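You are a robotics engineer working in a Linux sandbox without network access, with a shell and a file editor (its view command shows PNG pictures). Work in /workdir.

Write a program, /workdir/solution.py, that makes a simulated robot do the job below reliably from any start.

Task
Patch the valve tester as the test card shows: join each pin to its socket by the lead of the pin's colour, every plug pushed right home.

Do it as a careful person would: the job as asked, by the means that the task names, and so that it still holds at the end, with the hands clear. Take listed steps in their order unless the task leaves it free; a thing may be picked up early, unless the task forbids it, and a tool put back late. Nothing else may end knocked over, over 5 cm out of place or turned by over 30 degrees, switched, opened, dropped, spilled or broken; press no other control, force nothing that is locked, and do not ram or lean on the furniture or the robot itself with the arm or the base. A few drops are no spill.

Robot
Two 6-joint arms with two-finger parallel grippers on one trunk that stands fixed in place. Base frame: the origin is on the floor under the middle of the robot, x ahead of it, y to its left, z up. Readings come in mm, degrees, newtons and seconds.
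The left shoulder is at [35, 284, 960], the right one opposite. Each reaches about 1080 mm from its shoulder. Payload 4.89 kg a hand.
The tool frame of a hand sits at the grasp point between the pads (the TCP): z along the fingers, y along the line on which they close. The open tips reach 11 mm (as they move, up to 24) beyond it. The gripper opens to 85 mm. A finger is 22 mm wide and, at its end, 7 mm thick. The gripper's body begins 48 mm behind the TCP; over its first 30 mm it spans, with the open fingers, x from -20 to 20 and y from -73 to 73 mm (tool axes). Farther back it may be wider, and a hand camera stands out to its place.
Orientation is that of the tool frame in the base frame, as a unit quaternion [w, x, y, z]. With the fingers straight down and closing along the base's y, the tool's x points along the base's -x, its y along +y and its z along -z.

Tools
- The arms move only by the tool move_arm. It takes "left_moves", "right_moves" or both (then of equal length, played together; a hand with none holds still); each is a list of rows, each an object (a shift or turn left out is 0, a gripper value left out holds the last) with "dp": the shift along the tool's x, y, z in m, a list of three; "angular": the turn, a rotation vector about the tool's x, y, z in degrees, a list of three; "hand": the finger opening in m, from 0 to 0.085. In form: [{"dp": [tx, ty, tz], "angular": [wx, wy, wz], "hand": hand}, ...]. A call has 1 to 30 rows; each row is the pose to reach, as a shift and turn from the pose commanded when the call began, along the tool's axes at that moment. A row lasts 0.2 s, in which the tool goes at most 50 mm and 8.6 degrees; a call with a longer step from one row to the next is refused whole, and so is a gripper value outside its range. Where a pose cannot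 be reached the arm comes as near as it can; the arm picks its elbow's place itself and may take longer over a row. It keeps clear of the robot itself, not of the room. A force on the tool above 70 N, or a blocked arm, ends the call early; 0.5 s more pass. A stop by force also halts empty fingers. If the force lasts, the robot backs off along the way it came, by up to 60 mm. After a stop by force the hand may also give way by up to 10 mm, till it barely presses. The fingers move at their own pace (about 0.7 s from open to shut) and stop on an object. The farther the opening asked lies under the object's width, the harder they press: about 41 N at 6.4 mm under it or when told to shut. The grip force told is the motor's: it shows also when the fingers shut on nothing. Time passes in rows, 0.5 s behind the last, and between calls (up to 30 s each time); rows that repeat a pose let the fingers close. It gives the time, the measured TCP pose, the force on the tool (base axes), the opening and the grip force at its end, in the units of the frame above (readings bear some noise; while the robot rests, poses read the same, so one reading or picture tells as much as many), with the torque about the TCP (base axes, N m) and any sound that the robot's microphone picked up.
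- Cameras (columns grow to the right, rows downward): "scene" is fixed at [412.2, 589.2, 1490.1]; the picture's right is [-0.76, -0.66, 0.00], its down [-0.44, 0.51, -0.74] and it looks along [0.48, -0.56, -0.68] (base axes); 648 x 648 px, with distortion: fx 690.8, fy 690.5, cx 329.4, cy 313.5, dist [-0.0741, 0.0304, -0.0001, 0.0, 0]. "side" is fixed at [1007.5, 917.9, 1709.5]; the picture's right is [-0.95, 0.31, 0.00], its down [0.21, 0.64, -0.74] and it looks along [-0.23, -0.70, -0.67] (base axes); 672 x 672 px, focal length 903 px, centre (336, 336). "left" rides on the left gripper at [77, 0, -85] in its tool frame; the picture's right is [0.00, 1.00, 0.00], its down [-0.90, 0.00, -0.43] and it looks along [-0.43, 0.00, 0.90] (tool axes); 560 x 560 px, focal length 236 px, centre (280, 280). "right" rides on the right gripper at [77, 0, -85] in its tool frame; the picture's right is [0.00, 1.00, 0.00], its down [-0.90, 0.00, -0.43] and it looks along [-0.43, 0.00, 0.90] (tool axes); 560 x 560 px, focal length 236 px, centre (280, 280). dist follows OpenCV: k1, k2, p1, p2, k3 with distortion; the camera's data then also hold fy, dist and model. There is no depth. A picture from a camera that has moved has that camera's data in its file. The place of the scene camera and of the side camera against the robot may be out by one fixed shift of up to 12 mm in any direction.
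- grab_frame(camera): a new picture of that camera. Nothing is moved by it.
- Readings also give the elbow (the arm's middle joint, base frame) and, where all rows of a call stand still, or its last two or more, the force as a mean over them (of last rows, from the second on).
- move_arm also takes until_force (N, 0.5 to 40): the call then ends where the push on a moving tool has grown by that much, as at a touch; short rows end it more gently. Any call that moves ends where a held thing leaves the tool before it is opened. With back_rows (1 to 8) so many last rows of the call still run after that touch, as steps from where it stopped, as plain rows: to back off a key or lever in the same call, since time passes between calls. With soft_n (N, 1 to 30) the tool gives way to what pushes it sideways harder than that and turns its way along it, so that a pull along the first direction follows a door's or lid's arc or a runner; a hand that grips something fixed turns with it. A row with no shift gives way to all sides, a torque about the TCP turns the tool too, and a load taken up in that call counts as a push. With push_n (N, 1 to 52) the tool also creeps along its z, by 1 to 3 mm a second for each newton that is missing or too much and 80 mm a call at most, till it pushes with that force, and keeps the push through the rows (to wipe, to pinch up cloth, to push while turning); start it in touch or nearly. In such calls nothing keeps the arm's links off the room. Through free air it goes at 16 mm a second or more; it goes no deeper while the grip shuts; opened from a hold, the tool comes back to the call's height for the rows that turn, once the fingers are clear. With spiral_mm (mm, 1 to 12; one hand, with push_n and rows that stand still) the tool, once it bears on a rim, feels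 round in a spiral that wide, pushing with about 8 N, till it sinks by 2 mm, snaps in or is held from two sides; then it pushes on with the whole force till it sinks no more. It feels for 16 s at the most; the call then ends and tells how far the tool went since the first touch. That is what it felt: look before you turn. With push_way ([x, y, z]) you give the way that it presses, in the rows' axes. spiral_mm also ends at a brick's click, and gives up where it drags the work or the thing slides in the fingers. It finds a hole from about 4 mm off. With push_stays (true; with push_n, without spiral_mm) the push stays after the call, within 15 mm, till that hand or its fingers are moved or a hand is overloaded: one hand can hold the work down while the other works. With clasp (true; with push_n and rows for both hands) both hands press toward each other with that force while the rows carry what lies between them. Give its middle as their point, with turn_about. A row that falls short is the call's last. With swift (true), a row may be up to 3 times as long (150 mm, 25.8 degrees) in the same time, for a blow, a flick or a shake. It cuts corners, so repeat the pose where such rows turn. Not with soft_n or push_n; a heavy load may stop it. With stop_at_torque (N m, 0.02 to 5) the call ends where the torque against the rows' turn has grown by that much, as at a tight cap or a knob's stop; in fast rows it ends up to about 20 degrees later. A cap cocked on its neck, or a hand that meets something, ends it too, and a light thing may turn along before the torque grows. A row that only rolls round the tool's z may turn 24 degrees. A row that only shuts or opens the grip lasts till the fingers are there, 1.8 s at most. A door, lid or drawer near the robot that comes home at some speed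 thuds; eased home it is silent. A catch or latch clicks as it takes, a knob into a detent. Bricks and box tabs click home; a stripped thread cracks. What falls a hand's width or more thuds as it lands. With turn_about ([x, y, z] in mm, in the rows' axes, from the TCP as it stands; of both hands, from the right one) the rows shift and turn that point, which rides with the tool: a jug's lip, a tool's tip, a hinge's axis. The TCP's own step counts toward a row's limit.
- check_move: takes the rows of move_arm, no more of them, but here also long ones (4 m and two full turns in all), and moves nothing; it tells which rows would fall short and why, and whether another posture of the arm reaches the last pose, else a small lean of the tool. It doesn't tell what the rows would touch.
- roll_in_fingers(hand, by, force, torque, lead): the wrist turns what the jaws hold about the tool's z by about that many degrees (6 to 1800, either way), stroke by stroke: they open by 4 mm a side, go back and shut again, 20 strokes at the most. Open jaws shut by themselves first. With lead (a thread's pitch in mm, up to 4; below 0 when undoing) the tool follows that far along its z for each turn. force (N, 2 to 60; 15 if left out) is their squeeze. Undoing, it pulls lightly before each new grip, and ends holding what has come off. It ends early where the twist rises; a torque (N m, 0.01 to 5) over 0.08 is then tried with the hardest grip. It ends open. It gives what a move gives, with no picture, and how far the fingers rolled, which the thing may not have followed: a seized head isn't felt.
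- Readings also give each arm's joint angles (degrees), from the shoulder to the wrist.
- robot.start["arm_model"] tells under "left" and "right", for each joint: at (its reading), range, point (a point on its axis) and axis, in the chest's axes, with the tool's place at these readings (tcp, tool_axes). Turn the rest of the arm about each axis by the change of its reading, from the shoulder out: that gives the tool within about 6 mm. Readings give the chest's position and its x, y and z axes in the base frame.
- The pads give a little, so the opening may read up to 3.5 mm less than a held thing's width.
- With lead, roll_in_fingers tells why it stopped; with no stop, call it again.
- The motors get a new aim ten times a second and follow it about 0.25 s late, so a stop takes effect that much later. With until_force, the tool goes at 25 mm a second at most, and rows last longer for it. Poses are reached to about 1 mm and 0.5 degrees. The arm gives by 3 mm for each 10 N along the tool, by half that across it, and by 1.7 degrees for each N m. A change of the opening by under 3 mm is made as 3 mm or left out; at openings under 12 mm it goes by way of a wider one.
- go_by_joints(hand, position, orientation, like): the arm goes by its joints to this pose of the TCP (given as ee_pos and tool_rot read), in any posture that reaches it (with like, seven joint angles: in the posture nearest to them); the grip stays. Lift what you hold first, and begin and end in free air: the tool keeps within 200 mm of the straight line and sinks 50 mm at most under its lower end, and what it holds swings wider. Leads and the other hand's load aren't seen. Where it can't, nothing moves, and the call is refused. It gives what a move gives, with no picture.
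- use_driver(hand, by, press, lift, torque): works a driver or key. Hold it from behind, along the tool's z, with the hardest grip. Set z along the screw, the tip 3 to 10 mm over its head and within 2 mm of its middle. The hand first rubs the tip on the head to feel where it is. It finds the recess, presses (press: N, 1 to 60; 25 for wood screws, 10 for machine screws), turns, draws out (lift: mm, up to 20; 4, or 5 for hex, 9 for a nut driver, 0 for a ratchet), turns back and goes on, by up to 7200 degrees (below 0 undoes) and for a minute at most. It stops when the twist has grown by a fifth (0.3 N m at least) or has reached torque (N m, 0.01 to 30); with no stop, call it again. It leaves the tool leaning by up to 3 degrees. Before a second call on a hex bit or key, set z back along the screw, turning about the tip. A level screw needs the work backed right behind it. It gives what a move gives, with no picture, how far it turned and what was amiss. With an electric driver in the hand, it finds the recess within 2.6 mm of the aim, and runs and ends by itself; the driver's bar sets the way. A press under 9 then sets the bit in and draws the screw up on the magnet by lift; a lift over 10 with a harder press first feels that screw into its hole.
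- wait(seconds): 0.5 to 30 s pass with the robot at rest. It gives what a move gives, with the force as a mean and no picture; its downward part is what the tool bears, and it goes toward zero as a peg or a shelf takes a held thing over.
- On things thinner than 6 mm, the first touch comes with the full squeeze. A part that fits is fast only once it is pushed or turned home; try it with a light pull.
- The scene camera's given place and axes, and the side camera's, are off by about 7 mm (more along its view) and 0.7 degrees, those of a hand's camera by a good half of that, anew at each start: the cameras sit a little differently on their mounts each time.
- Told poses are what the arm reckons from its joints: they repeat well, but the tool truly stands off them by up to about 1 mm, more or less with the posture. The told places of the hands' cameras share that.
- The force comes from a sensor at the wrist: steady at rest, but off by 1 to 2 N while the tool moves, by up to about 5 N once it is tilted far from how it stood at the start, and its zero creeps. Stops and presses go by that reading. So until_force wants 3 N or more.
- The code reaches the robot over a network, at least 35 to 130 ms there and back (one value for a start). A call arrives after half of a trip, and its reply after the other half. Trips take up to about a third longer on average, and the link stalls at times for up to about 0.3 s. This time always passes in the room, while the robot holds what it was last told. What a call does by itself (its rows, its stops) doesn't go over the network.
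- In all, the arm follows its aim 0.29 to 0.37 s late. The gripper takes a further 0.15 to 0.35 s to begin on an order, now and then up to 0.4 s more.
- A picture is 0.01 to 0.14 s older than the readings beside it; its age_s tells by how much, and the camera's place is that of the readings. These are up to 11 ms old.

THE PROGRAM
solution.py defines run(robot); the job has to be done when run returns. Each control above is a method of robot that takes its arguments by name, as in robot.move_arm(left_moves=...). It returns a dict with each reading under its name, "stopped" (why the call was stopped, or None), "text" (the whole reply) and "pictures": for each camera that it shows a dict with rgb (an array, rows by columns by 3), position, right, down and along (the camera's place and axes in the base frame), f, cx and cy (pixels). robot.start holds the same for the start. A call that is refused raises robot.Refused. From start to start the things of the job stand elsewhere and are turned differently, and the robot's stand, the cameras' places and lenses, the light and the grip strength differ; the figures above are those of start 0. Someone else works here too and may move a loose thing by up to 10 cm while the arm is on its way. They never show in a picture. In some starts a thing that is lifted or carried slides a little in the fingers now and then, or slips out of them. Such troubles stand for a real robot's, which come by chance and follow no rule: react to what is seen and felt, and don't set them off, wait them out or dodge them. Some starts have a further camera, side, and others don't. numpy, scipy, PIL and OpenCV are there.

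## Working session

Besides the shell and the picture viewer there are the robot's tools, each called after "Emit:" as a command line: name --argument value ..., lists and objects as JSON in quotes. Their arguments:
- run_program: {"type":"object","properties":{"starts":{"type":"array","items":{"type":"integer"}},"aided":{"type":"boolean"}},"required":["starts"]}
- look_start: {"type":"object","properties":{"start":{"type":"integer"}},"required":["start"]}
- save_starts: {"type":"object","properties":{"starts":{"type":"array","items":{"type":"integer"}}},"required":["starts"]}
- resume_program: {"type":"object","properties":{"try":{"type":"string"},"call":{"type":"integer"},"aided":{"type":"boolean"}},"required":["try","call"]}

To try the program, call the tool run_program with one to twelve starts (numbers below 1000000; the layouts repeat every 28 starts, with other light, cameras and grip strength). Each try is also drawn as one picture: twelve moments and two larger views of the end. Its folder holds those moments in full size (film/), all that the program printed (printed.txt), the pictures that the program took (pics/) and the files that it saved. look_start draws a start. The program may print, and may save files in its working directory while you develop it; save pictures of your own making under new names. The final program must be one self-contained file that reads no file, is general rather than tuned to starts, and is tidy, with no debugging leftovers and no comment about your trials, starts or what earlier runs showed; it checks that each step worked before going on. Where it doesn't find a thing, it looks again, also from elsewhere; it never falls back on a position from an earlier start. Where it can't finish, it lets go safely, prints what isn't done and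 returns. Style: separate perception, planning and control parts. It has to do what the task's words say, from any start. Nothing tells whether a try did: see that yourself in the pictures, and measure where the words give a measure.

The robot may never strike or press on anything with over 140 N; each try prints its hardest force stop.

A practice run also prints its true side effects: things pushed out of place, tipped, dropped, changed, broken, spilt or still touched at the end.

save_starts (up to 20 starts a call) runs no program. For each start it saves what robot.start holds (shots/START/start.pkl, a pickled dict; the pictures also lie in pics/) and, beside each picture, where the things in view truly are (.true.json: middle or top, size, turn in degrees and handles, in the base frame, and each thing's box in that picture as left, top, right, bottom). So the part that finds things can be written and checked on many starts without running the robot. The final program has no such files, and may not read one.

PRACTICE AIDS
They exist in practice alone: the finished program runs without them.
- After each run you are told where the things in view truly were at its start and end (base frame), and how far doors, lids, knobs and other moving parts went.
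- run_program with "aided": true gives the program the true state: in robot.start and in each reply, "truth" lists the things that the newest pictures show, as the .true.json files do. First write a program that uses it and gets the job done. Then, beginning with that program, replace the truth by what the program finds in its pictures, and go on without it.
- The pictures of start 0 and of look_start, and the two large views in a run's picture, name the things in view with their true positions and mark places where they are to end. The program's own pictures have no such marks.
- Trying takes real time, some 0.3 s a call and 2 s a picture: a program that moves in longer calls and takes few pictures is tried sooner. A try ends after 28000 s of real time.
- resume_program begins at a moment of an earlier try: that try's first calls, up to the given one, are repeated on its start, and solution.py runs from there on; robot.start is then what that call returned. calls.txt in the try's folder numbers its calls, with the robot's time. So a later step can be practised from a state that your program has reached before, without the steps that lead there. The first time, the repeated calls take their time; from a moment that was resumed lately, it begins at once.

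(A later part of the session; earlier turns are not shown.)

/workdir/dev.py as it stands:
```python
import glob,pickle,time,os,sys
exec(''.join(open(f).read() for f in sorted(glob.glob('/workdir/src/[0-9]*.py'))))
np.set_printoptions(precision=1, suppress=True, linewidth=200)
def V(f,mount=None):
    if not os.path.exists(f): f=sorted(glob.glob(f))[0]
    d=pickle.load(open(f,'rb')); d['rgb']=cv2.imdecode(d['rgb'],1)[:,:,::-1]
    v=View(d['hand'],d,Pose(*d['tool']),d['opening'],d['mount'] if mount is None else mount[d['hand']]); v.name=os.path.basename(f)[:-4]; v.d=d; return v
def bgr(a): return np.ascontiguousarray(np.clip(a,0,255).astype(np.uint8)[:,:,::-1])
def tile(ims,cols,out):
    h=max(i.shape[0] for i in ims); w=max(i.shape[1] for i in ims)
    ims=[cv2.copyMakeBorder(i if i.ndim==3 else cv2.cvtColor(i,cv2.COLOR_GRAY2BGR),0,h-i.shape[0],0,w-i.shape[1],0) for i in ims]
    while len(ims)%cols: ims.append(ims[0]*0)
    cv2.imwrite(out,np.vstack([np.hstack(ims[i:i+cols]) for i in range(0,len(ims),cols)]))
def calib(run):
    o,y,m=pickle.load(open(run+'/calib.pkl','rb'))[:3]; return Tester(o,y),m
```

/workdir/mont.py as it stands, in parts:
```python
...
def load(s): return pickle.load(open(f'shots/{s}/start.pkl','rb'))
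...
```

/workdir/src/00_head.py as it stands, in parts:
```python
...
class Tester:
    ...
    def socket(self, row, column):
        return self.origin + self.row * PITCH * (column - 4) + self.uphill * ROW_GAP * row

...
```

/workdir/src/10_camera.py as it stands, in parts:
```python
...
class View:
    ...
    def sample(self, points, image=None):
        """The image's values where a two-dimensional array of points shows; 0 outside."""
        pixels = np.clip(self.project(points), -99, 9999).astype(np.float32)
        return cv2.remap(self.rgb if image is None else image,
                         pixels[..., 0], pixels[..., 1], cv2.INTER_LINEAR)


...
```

View /workdir/v/a.png

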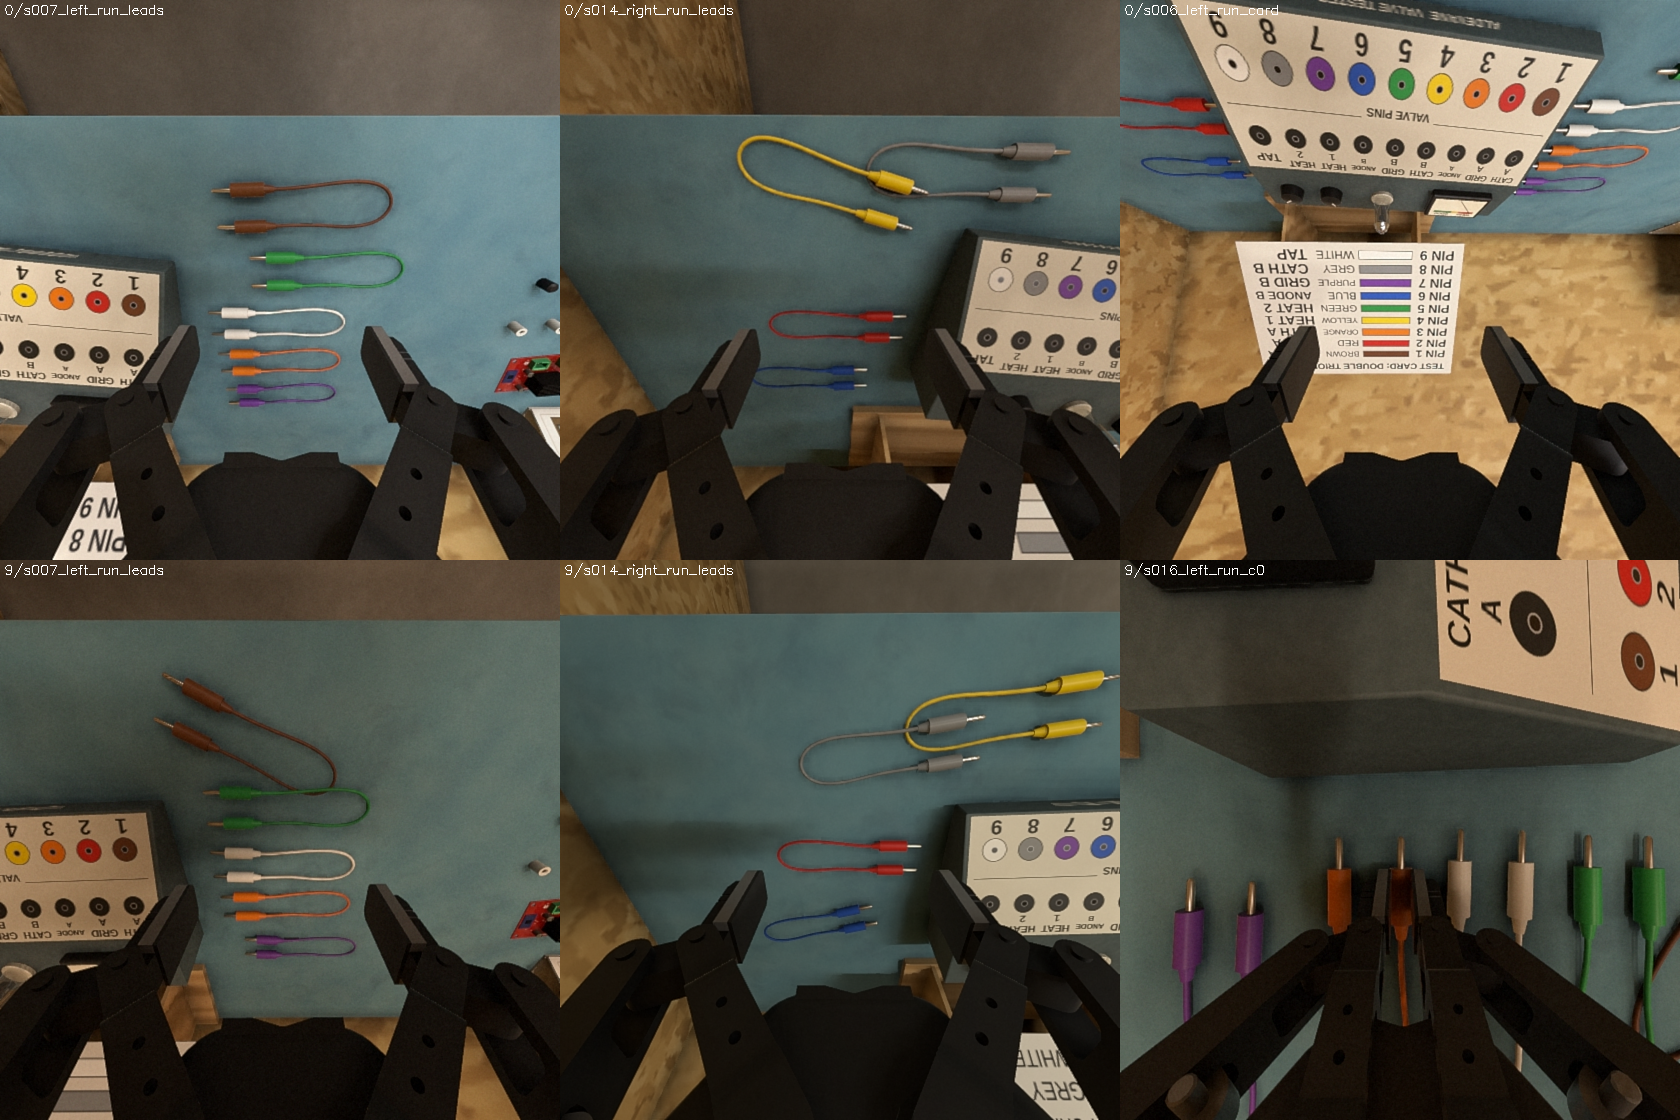

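```bash
cd /workdir && cat > t2.py <<'EOF'
from dev import *
import json
for s in (0,3,5,9,15,19,21,25):
    run=f'runs/005_start{s}'; T,m=calib(run)
    for hand,fs in (('left',['s002*','s004*','s005*']),('right',['s009*','s012*'])):
        for f in fs:
            v=V(run+'/'+f,m)
            ang=np.linspace(0,2*np.pi,24,endpoint=False)
            ring=np.cos(ang)[:,None]*T.row+np.sin(ang)[:,None]*T.uphill
            cols=[np.median(v.sample((T.socket(0,c)+ring*7.5)[None])[0],0) for c in range(9)]
            pan=np.median(v.sample(np.array([[T.socket(0,c)+T.uphill*16 for c in range(9)]]))[0],0)
            ben=np.median(v.sample(np.array([[T.socket(0,c)*[1,1,0]+[-70,0,740] for c in range(9)]]))[0],0)
            print(s,hand[0],f[:4],' '.join('%3d,%3d,%3d|'%tuple(c) for c in cols+[pan,ben]))
EOF
python t2.py; python - <<'EOF'
import pickle
d=pickle.load(open('/workdir/shots/0/start.pkl','rb'))
print(d.keys()); print(d['arm_model']['left']); print(d['pictures']['left'].keys()); print(d['text'][:1500])
EOF
```

```text
0 l s002 122, 79, 62| 189, 63, 57| 208,107, 46| 214,169, 36|  56,122, 58|  49, 73,137| 105, 55,113| 118,106, 96| 217,194,169| 194,172,143|  90,114,115|
0 l s004 113, 73, 54| 188, 60, 52| 213,114, 50| 219,179, 48|  62,125, 65|  47, 66,120|  80, 39, 77|  92, 79, 67| 184,160,135| 203,182,156|  82,105,106|
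0 l s005 105, 63, 41| 174, 45, 37| 189, 93, 27| 197,157, 20|  38, 94, 38|  34, 51, 99|  80, 38, 81|  93, 81, 69| 191,168,145| 184,164,136|  77,101,103|
0 r s009 107, 67, 49| 177, 55, 47| 198,102, 42| 205,164, 37|  56,118, 56|  47, 70,127|  97, 51,104| 107, 96, 86| 190,169,146| 192,171,142|  79, 97, 95|
0 r s012 107, 62, 39| 184, 45, 34| 207,101, 26| 214,169, 20|  42,104, 42|  35, 56,104|  76, 34, 71|  76, 62, 45| 146,118, 87| 189,165,136|  81,102,100|
3 l s002  98, 60, 45| 161, 45, 39| 182, 83, 30| 188,139, 27|  50,105, 49|  43, 62,116|  94, 45, 95| 106, 90, 81| 185,156,134| 177,146,121|  73, 84, 86|
3 l s004 104, 63, 48| 170, 53, 47| 194, 95, 43| 194,145, 38|  54,104, 51|  40, 57,108|  80, 36, 76|  95, 79, 68| 171,141,116| 182,155,127|  75, 88, 87|
3 l s005  99, 56, 38| 164, 40, 32| 183, 84, 25| 181,134, 15|  34, 81, 32|  34, 52,100|  84, 38, 85|  92, 76, 65| 186,158,137| 174,144,118|  73, 86, 83|
3 r s009 120, 74, 55| 203, 64, 56| 234,118, 51| 240,188, 45|  65,139, 69|  57, 86,165| 123, 63,136| 133,119,111| 230,203,182| 222,193,167|  91,113,115|
3 r s012 106, 62, 41| 189, 47, 38| 218,105, 29| 221,171, 20|  43,105, 44|  41, 67,134|  94, 43, 99|  99, 85, 74| 192,166,144| 192,167,140|  68, 84, 85|
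5 l s002 104, 64, 45| 174, 48, 38| 210,105, 34| 222,179, 28|  53,118, 52|  47, 73,135| 105, 53,110| 127,114,101| 224,205,175| 202,181,144|  79, 97, 94|
5 l s004  97, 61, 42| 168, 50, 42| 203,107, 39| 209,172, 38|  56,124, 57|  43, 65,120|  90, 45, 93| 102, 91, 79| 181,160,134| 188,169,139|  68, 82, 78|
5 l s005  94, 56, 35| 162, 40, 30| 197, 95, 23| 206,160, 14|  41,101, 38|  36, 56,100|  91, 44, 89| 101, 88, 73| 202,179,149| 191,167,136|  73, 87, 82|
5 r s009 118, 73, 52| 201, 62, 52| 232,121, 49| 239,192, 44|  68,145, 69|  62, 92,169| 130, 68,142| 157,143,128| 255,234,202| 225,198,165|  94,118,118|
5 r s012 112, 64, 40| 197, 49, 37| 230,114, 28| 237,187, 20|  51,124, 51|  47, 77,146| 106, 51,106| 135,118,101| 240,210,175| 218,191,158|  86,109,108|
9 l s002 102, 61, 41| 158, 47, 36| 170, 77, 26| 167,119, 17|  41, 84, 33|  35, 50, 85|  80, 35, 70|  86, 69, 54| 142,112, 82| 153,122, 89|  65, 75, 66|
9 l s004 113, 69, 46| 181, 58, 45| 204,101, 42| 201,146, 36|  55, 96, 43|  37, 48, 79|  68, 29, 54|  80, 64, 49| 136,105, 76| 178,144,111|  71, 83, 74|
9 l s005  99, 55, 33| 164, 41, 28| 184, 83, 20| 182,131, 11|  30, 69, 23|  31, 48, 85|  84, 36, 76|  85, 68, 53| 177,145,114| 175,143,107|  69, 82, 74|
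9 r s009 107, 72, 52| 180, 61, 51| 203,108, 46| 203,166, 37|  54,121, 56|  47, 75,140| 101, 53,113| 107, 99, 88| 186,171,146| 192,176,145|  79,102,100|
9 r s012 110, 69, 46| 188, 54, 43| 211,109, 32| 208,169, 20|  37, 92, 36|  40, 69,131|  94, 48,101|  91, 81, 66| 195,178,148| 198,179,144|  67, 86, 81|
15 l s002 102, 68, 53| 163, 52, 45| 176, 87, 35| 178,139, 26|  46,101, 47|  41, 63,119|  93, 48,104| 101, 91, 83| 172,153,130| 166,144,118|  72, 90, 90|
15 l s004 111, 73, 55| 181, 60, 53| 206,107, 49| 205,163, 44|  55,108, 56|  39, 59,109|  82, 40, 84|  97, 86, 75| 166,143,119| 181,159,132|  74, 90, 92|
15 l s005 105, 64, 44| 174, 47, 39| 192, 93, 29| 193,151, 20|  36, 85, 34|  33, 53,103|  91, 44, 98|  99, 89, 78| 187,166,144| 186,163,137|  72, 86, 86|
15 r s009 108, 69, 52| 185, 59, 52| 207,107, 46| 210,169, 40|  55,122, 60|  48, 76,146| 104, 55,119| 114,106, 98| 199,182,162| 192,173,149|  78,101,103|
15 r s012  97, 58, 38| 171, 43, 35| 194, 96, 26| 193,154, 18|  35, 92, 38|  34, 60,118|  78, 37, 81|  81, 71, 59| 159,140,115| 170,151,126|  73, 94, 95|
19 l s002 147, 95, 74| 222, 75, 66| 238,126, 53| 233,185, 38|  61,133, 62|  52, 78,146| 111, 56,118| 122,108, 97| 185,160,136| 212,185,154|  81,100,100|
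19 l s004 130, 82, 59| 207, 69, 59| 228,127, 58| 230,189, 59|  71,134, 71|  56, 76,137|  91, 45, 93|  92, 78, 65| 160,135,110| 215,193,164|  79, 98,100|
19 l s005 124, 73, 49| 202, 55, 44| 220,112, 35| 222,179, 30|  48,114, 49|  39, 63,120|  93, 43, 97|  98, 85, 73| 161,137,113| 204,180,151|   0,  0,  0|
19 r s009 150,101, 78| 239, 86, 76| 254,152, 69| 254,229, 65|  78,166, 84|  68,104,190| 142, 77,162| 148,139,126| 253,237,209| 254,237,200|  98,125,126|
19 r s012 124, 78, 53| 211, 59, 48| 238,127, 39| 243,203, 32|  52,130, 56|  44, 74,140| 102, 52,110| 105, 93, 78| 167,142,104| 221,200,166|  81,106,108|
21 l s002 107, 72, 55| 176, 54, 47| 203,106, 41| 213,176, 36|  53,123, 59|  47, 75,144| 100, 55,116| 114,108, 99| 208,195,173| 191,176,150|  75, 98,102|
21 l s004 102, 68, 49| 175, 57, 50| 205,112, 47| 210,175, 44|  56,123, 63|  46, 70,132|  85, 46, 96|  96, 90, 82| 172,158,139| 191,176,152|  65, 88, 89|
21 l s005 105, 66, 45| 177, 49, 40| 202,103, 32| 208,171, 25|  40,100, 41|  34, 56,104|  83, 41, 88|  95, 85, 74| 184,168,142| 186,170,143|  70, 91, 91|
21 r s009  97, 64, 47| 166, 54, 47| 192,104, 44| 199,166, 41|  55,123, 61|  49, 77,145| 103, 58,123| 117,113,105| 203,192,171| 185,172,146|  71, 94, 96|
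21 r s012  91, 57, 36| 163, 42, 33| 192, 98, 26| 198,164, 21|  38,101, 42|  32, 59,114|  76, 37, 82|  83, 75, 62| 150,131,102| 174,160,134|  68, 92, 95|
25 l s002 126, 84, 64| 196, 66, 57| 210,109, 45| 213,170, 34|  55,124, 57|  49, 76,143| 105, 56,114| 116,107, 95| 203,182,157| 200,179,148|  80,102,101|
25 l s004 133, 89, 66| 219, 74, 63| 247,133, 58| 250,204, 54|  70,144, 73|  54, 80,144|  93, 47, 95| 102, 90, 76| 188,166,136| 232,211,178|  89,114,115|
25 l s005 126, 78, 52| 210, 57, 46| 227,115, 34| 232,186, 26|  46,114, 46|  41, 68,128| 100, 50,107| 109, 98, 85| 201,180,152| 211,190,160|  86,112,112|
25 r s009 104, 68, 49| 173, 56, 47| 196,104, 43| 204,165, 38|  54,121, 58|  47, 73,136|  97, 52,109| 107, 99, 89| 193,176,152| 190,173,144|  69, 88, 87|
25 r s012  98, 60, 39| 171, 45, 35| 194, 97, 28| 200,161, 21|  39,102, 41|  34, 59,112|  77, 37, 78|  81, 70, 57| 151,129, 99| 175,157,128|   0,  0,  0|
dict_keys(['stopped', 'text', 'time', 'left_ee_pos', 'left_tool_rot', 'left_ft_force', 'left_moment', 'left_opening', 'left_grasp_force', 'left_joint angles', 'left_elbow', 'right_ee_pos', 'right_tool_rot', 'right_ft_force', 'right_moment', 'right_opening', 'right_grasp_force', 'right_joint angles', 'right_elbow', 'chest position', 'chest axes', 'pictures', 'arm_model'])
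{'at': [10.26, 0.73, 0.0, 94.83, 95.53, 89.98, 10.26], 'range': [[-170.0, 170.0], [-95.0, 112.0], [0.0, 0.0], [2.0, 164.0], [-66.0, 273.0], [-170.0, 170.0], [-175.0, 175.0]], 'point': [[60.0, 420.0, 0.0], [35.4, 284.2, 0.0], [35.4, 284.2, 0.0], [64.1, 412.1, 425.0], [448.0, 342.6, 387.0], [425.4, 217.7, 387.0], [523.8, 199.8, 286.9]], 'axis': [[0.0, 0.0, -1.0], [0.1781, 0.984, 0.0], [0.0, 0.0, 0.0], [0.1781, 0.984, 0.0], [-0.1781, -0.984, 0.0], [0.984, -0.1781, -0.0004], [0.0005, 0.0002, 1.0]], 'slides': [False, False, False, False, False, False, False], 'tcp': [523.7, 199.8, 144.9], 'tool_axes': [[-1.0, 0.0001, 0.0005], [0.0001, 1.0, -0.0002], [-0.0005, -0.0002, -1.0]]}
dict_keys(['position', 'right', 'down', 'along', 'f', 'cx', 'cy', 'age_s', 'rgb'])
time: 0.0
left_ee_pos: [523.7, 199.7, 1104.9]
left_tool_rot: [0.0, 0.0, 1.0, 0.0]
left_ft_force: [0.0, 0.0, 0.0]
left_moment: [0.0, 0.0, 0.0]
left_opening: 85.3
left_grasp_force: 0.0
left_joint angles: [10.3, 0.7, 0.0, 94.8, 95.5, 90.0, 10.3]
left_elbow: [64.0, 412.0, 1385.0]
right_ee_pos: [508.4, -236.6, 1077.9]
right_tool_rot: [0.001, 0.001, 1.0, 0.0]
right_ft_force: [0.0, 0.0, 0.0]
right_moment: [0.0, 0.0, 0.0]
right_opening: 85.3
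right_grasp_force: 0.1
right_joint angles: [6.2, -2.9, 0.0, 102.4, 99.6, 90.0, 6.3]
right_elbow: [38.0, -414.9, 1383.9]
chest position: [0.1, -0.1, 960.2]
chest axes: [[1.0, -0.0002, 0.0], [0.0002, 1.0, 0.0], [0.0, 0.0, 1.0]]
```

```bash
cd /workdir && ls runs/004_start0 runs/004_start0/pics; cat base.py e2.py
```

```text
runs/004_start0:
calls.txt
film
film.png
pics
printed.txt
snap001_left_pre.pkl
snap002_left_down.pkl
snap003_left_grip.pkl
snap004_scene_l60.pkl
snap005_side_l60.pkl
snap006_right_l150.pkl
snap007_side_l150.pkl
snap008_right_l280.pkl
snap009_side_l280.pkl
snap010_right_air.pkl
snap011_side_air.pkl
snap012_left_air.pkl
snap013_right_air2.pkl
snap014_left_above.pkl
snap015_left_near.pkl
snap016_right_near.pkl
snap017_left_touch.pkl
snap018_right_touch.pkl
snap019_left_in.pkl
snap020_right_in.pkl
snap021_right_open.pkl
snap022_right_out.pkl
snap023_left_out.pkl
snap024_side_out.pkl
solution.py

runs/004_start0/pics:
000_left.json
000_left.png
000_right.json
000_right.png
000_scene.json
000_scene.png
000_side.json
000_side.png
004_left.json
004_left.png
006_left.json
006_left.png
008_left.json
008_left.png
010_scene.json
010_scene.png
011_side.json
011_side.png
013_right.json
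013_right.png
014_side.json
014_side.png
016_right.json
016_right.png
017_side.json
017_side.png
020_right.json
020_right.png
021_side.json
021_side.png
022_left.json
022_left.png
024_right.json
024_right.png
028_left.json
028_left.png
031_left.json
031_left.png
032_right.json
032_right.png
034_left.json
034_left.png
035_right.json
035_right.png
038_left.json
038_left.png
039_right.json
039_right.png
041_right.json
041_right.png
043_right.json
043_right.png
044_left.json
044_left.png
045_side.json
045_side.png
import time, pickle
import numpy as np, cv2
from scipy.spatial.transform import Rotation as Rot, Slerp
np.set_printoptions(precision=2, suppress=True, linewidth=160)
def unit(v):
    v=np.asarray(v,float); return v/np.linalg.norm(v)
def frame(z,x):
    z=unit(z); x=unit(np.asarray(x,float)-z*np.dot(x,z)); return np.column_stack([x,np.cross(z,x),z])
def rot(axis,deg): return Rot.from_rotvec(unit(axis)*np.radians(deg)).as_matrix()
class Rig:
    def __init__(s,robot):
        s.r=robot; s.last=robot.start; s.n=0
    def pose(s,a):
        q=s.last[a+'_tool_rot']; return np.array(s.last[a+'_ee_pos'],float),Rot.from_quat([q[1],q[2],q[3],q[0]]).as_matrix()
    def move(s,goals,hand=None,step=40,turn=8,hold=0,**kw):
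        base={a:s.pose(a) for a in goals}
        n=1
        for a,(p,R) in goals.items():
            p0,R0=base[a]
            n=max(n,int(np.ceil(max(np.linalg.norm(p-p0)/step,np.degrees(Rot.from_matrix(R0.T@R).magnitude())/turn))))
        m=min(n,30-hold); rows={}
        for a,(p,R) in goals.items():
            p0,R0=base[a]; rv=Rot.from_matrix(R0.T@R).as_rotvec(degrees=True); d=R0.T@(np.asarray(p)-p0)/1000
            rows[a+'_moves']=[dict(dp=(d*min(i,m)/n).tolist(),angular=(rv*min(i,m)/n).tolist(),**({} if hand is None else {'hand':hand/1000})) for i in range(1,m+1+hold)]
        t=time.time(); s.last=s.r.move_arm(**rows,**kw)
        for a in goals:
            p,R=s.pose(a)
            print('move',a,m,'t',s.last['time'],'real %.1f'%(time.time()-t),'p',p,'err',p-goals[a][0],'%.2f'%np.degrees(Rot.from_matrix(R.T@goals[a][1]).magnitude()),'F',s.last[a+'_ft_force'],'open',s.last[a+'_opening'],s.last[a+'_grasp_force'],s.last['stopped'],list(s.last.get('pictures',{})))
        if m<n and not s.last['stopped']: s.move(goals,hand,step,turn,hold,**kw)
        return s.last
    def snap(s,cam,tag=''):
        t=time.time(); r=s.r.grab_frame(camera=cam); pic=r['pictures'][cam]; s.n+=1
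        d=dict(pic); d['read']={k:v for k,v in s.last.items() if k not in('pictures','arm_model')}; d['truth']=r.get('truth')
        pickle.dump(d,open(f'snap{s.n:03d}_{cam}_{tag}.pkl','wb'))
        print('snap',s.n,cam,tag,'real %.1f'%(time.time()-t)); return pic
def grip_frame(a,u,th):
    t=np.radians(th); return frame(np.cos(t)*a-np.sin(t)*u, np.sin(t)*a+np.cos(t)*u)
def run(robot):
    g=Rig(robot)
    up=np.array([0,0,1.]); th=30
    a=rot(up,2)@np.array([0,-1.,0]); c=np.array([706,228,746.])
    tip=c+a*28.5
    R=grip_frame(a,up,th)
    corner=tip-a*(17+17); corner[2]=740.8
    p=corner-R@np.array([-11,0,24.])
    g.move({'left':(p+up*120,R),'right':(np.array([600,-50,950.]),frame([0.3,1,-0.3],up))},hand=24)
    g.move({'left':(p+up*25,R)}); g.snap('left','pre')
    g.move({'left':(p,R)},step=5,until_force=5); g.snap('left','down')
    g.move({'left':g.pose('left')},hand=0); g.snap('left','grip')
    p,R=g.pose('left'); tip_t=R.T@(tip-p); a_t=R.T@a; print('tip',tip_t,a_t)
    g.move({'left':(p+up*60,R)},step=20); g.snap('scene','l60'); g.snap('side','l60')
    g.move({'left':(p+up*150,R)},step=20); g.snap('right','l150'); g.snap('side','l150')
    g.move({'left':(p+up*280,R)},step=20); g.snap('right','l280'); g.snap('side','l280')
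    S=np.array([810.9,116.9,782.]); row=unit([-31.8,-268.6,0]); back=np.cross(up,row); n=unit(up*np.cos(np.radians(20))-back*np.sin(np.radians(20))); dn=np.cross(row,n); print(n,dn)
    R2=grip_frame(-n,dn if dn[2]<0 else -dn,th)
    g.move({'left':(np.array([620,200,1050.]),R2)},step=20,turn=5); g.snap('right','air'); g.snap('side','air'); g.snap('left','air'); 
    robot.wait(seconds=3); g.snap('right','air2')
    g.move({'right':(np.array([700,-130,860.]),frame([0.3,1,-0.3],up))})
    g.move({'left':(S+n*60-R2@tip_t,R2)},step=15); g.snap('left','above')
    g.move({'left':(S+n*8-R2@tip_t,R2)},step=15); g.snap('left','near'); g.snap('right','near')
    r=g.move({'left':(S-n*20-R2@tip_t,R2)},step=2,until_force=5); print(r['text'][-400:]); g.snap('left','touch'); g.snap('right','touch')
    p,R=g.pose('left'); print('depth',(p+R@tip_t-S)@n)
    r=robot.move_arm(left_moves=[{}]*3,push_n=30,spiral_mm=4,push_way=a_t.tolist()); g.last=r; print(r['text'])
    p,R=g.pose('left'); print('depth',(p+R@tip_t-S)@n,p+R@tip_t-S); g.snap('left','in'); g.snap('right','in')
    g.move({'left':g.pose('left')},hand=22); g.snap('right','open')
    g.move({'left':(p+n*100,R)},step=15); g.snap('right','out'); g.snap('left','out');g.snap('side','out')
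```

```bash
cd /workdir && python - <<'EOF'
import pickle,cv2,numpy as np
ims=[]
for f,box in [('snap012_left_air',(190,250,370,430)),('snap015_left_near',(190,250,370,430)),('snap017_left_touch',(190,250,370,430)),('snap019_left_in',(190,250,370,430)),('snap013_right_air2',None),('snap016_right_near',None),('snap020_right_in',None),('snap022_right_out',None)]:
    im=pickle.load(open('runs/004_start0/'+f+'.pkl','rb'))['rgb'][:,:,::-1]
    if box: im=im[box[1]:box[3],box[0]:box[2]]
    ims.append(cv2.resize(im,(450,450),interpolation=cv2.INTER_CUBIC))
cv2.imwrite('v/a.png',np.vstack([np.hstack(ims[:4]),np.hstack(ims[4:])]))
EOF
```

```text
(no output)
```

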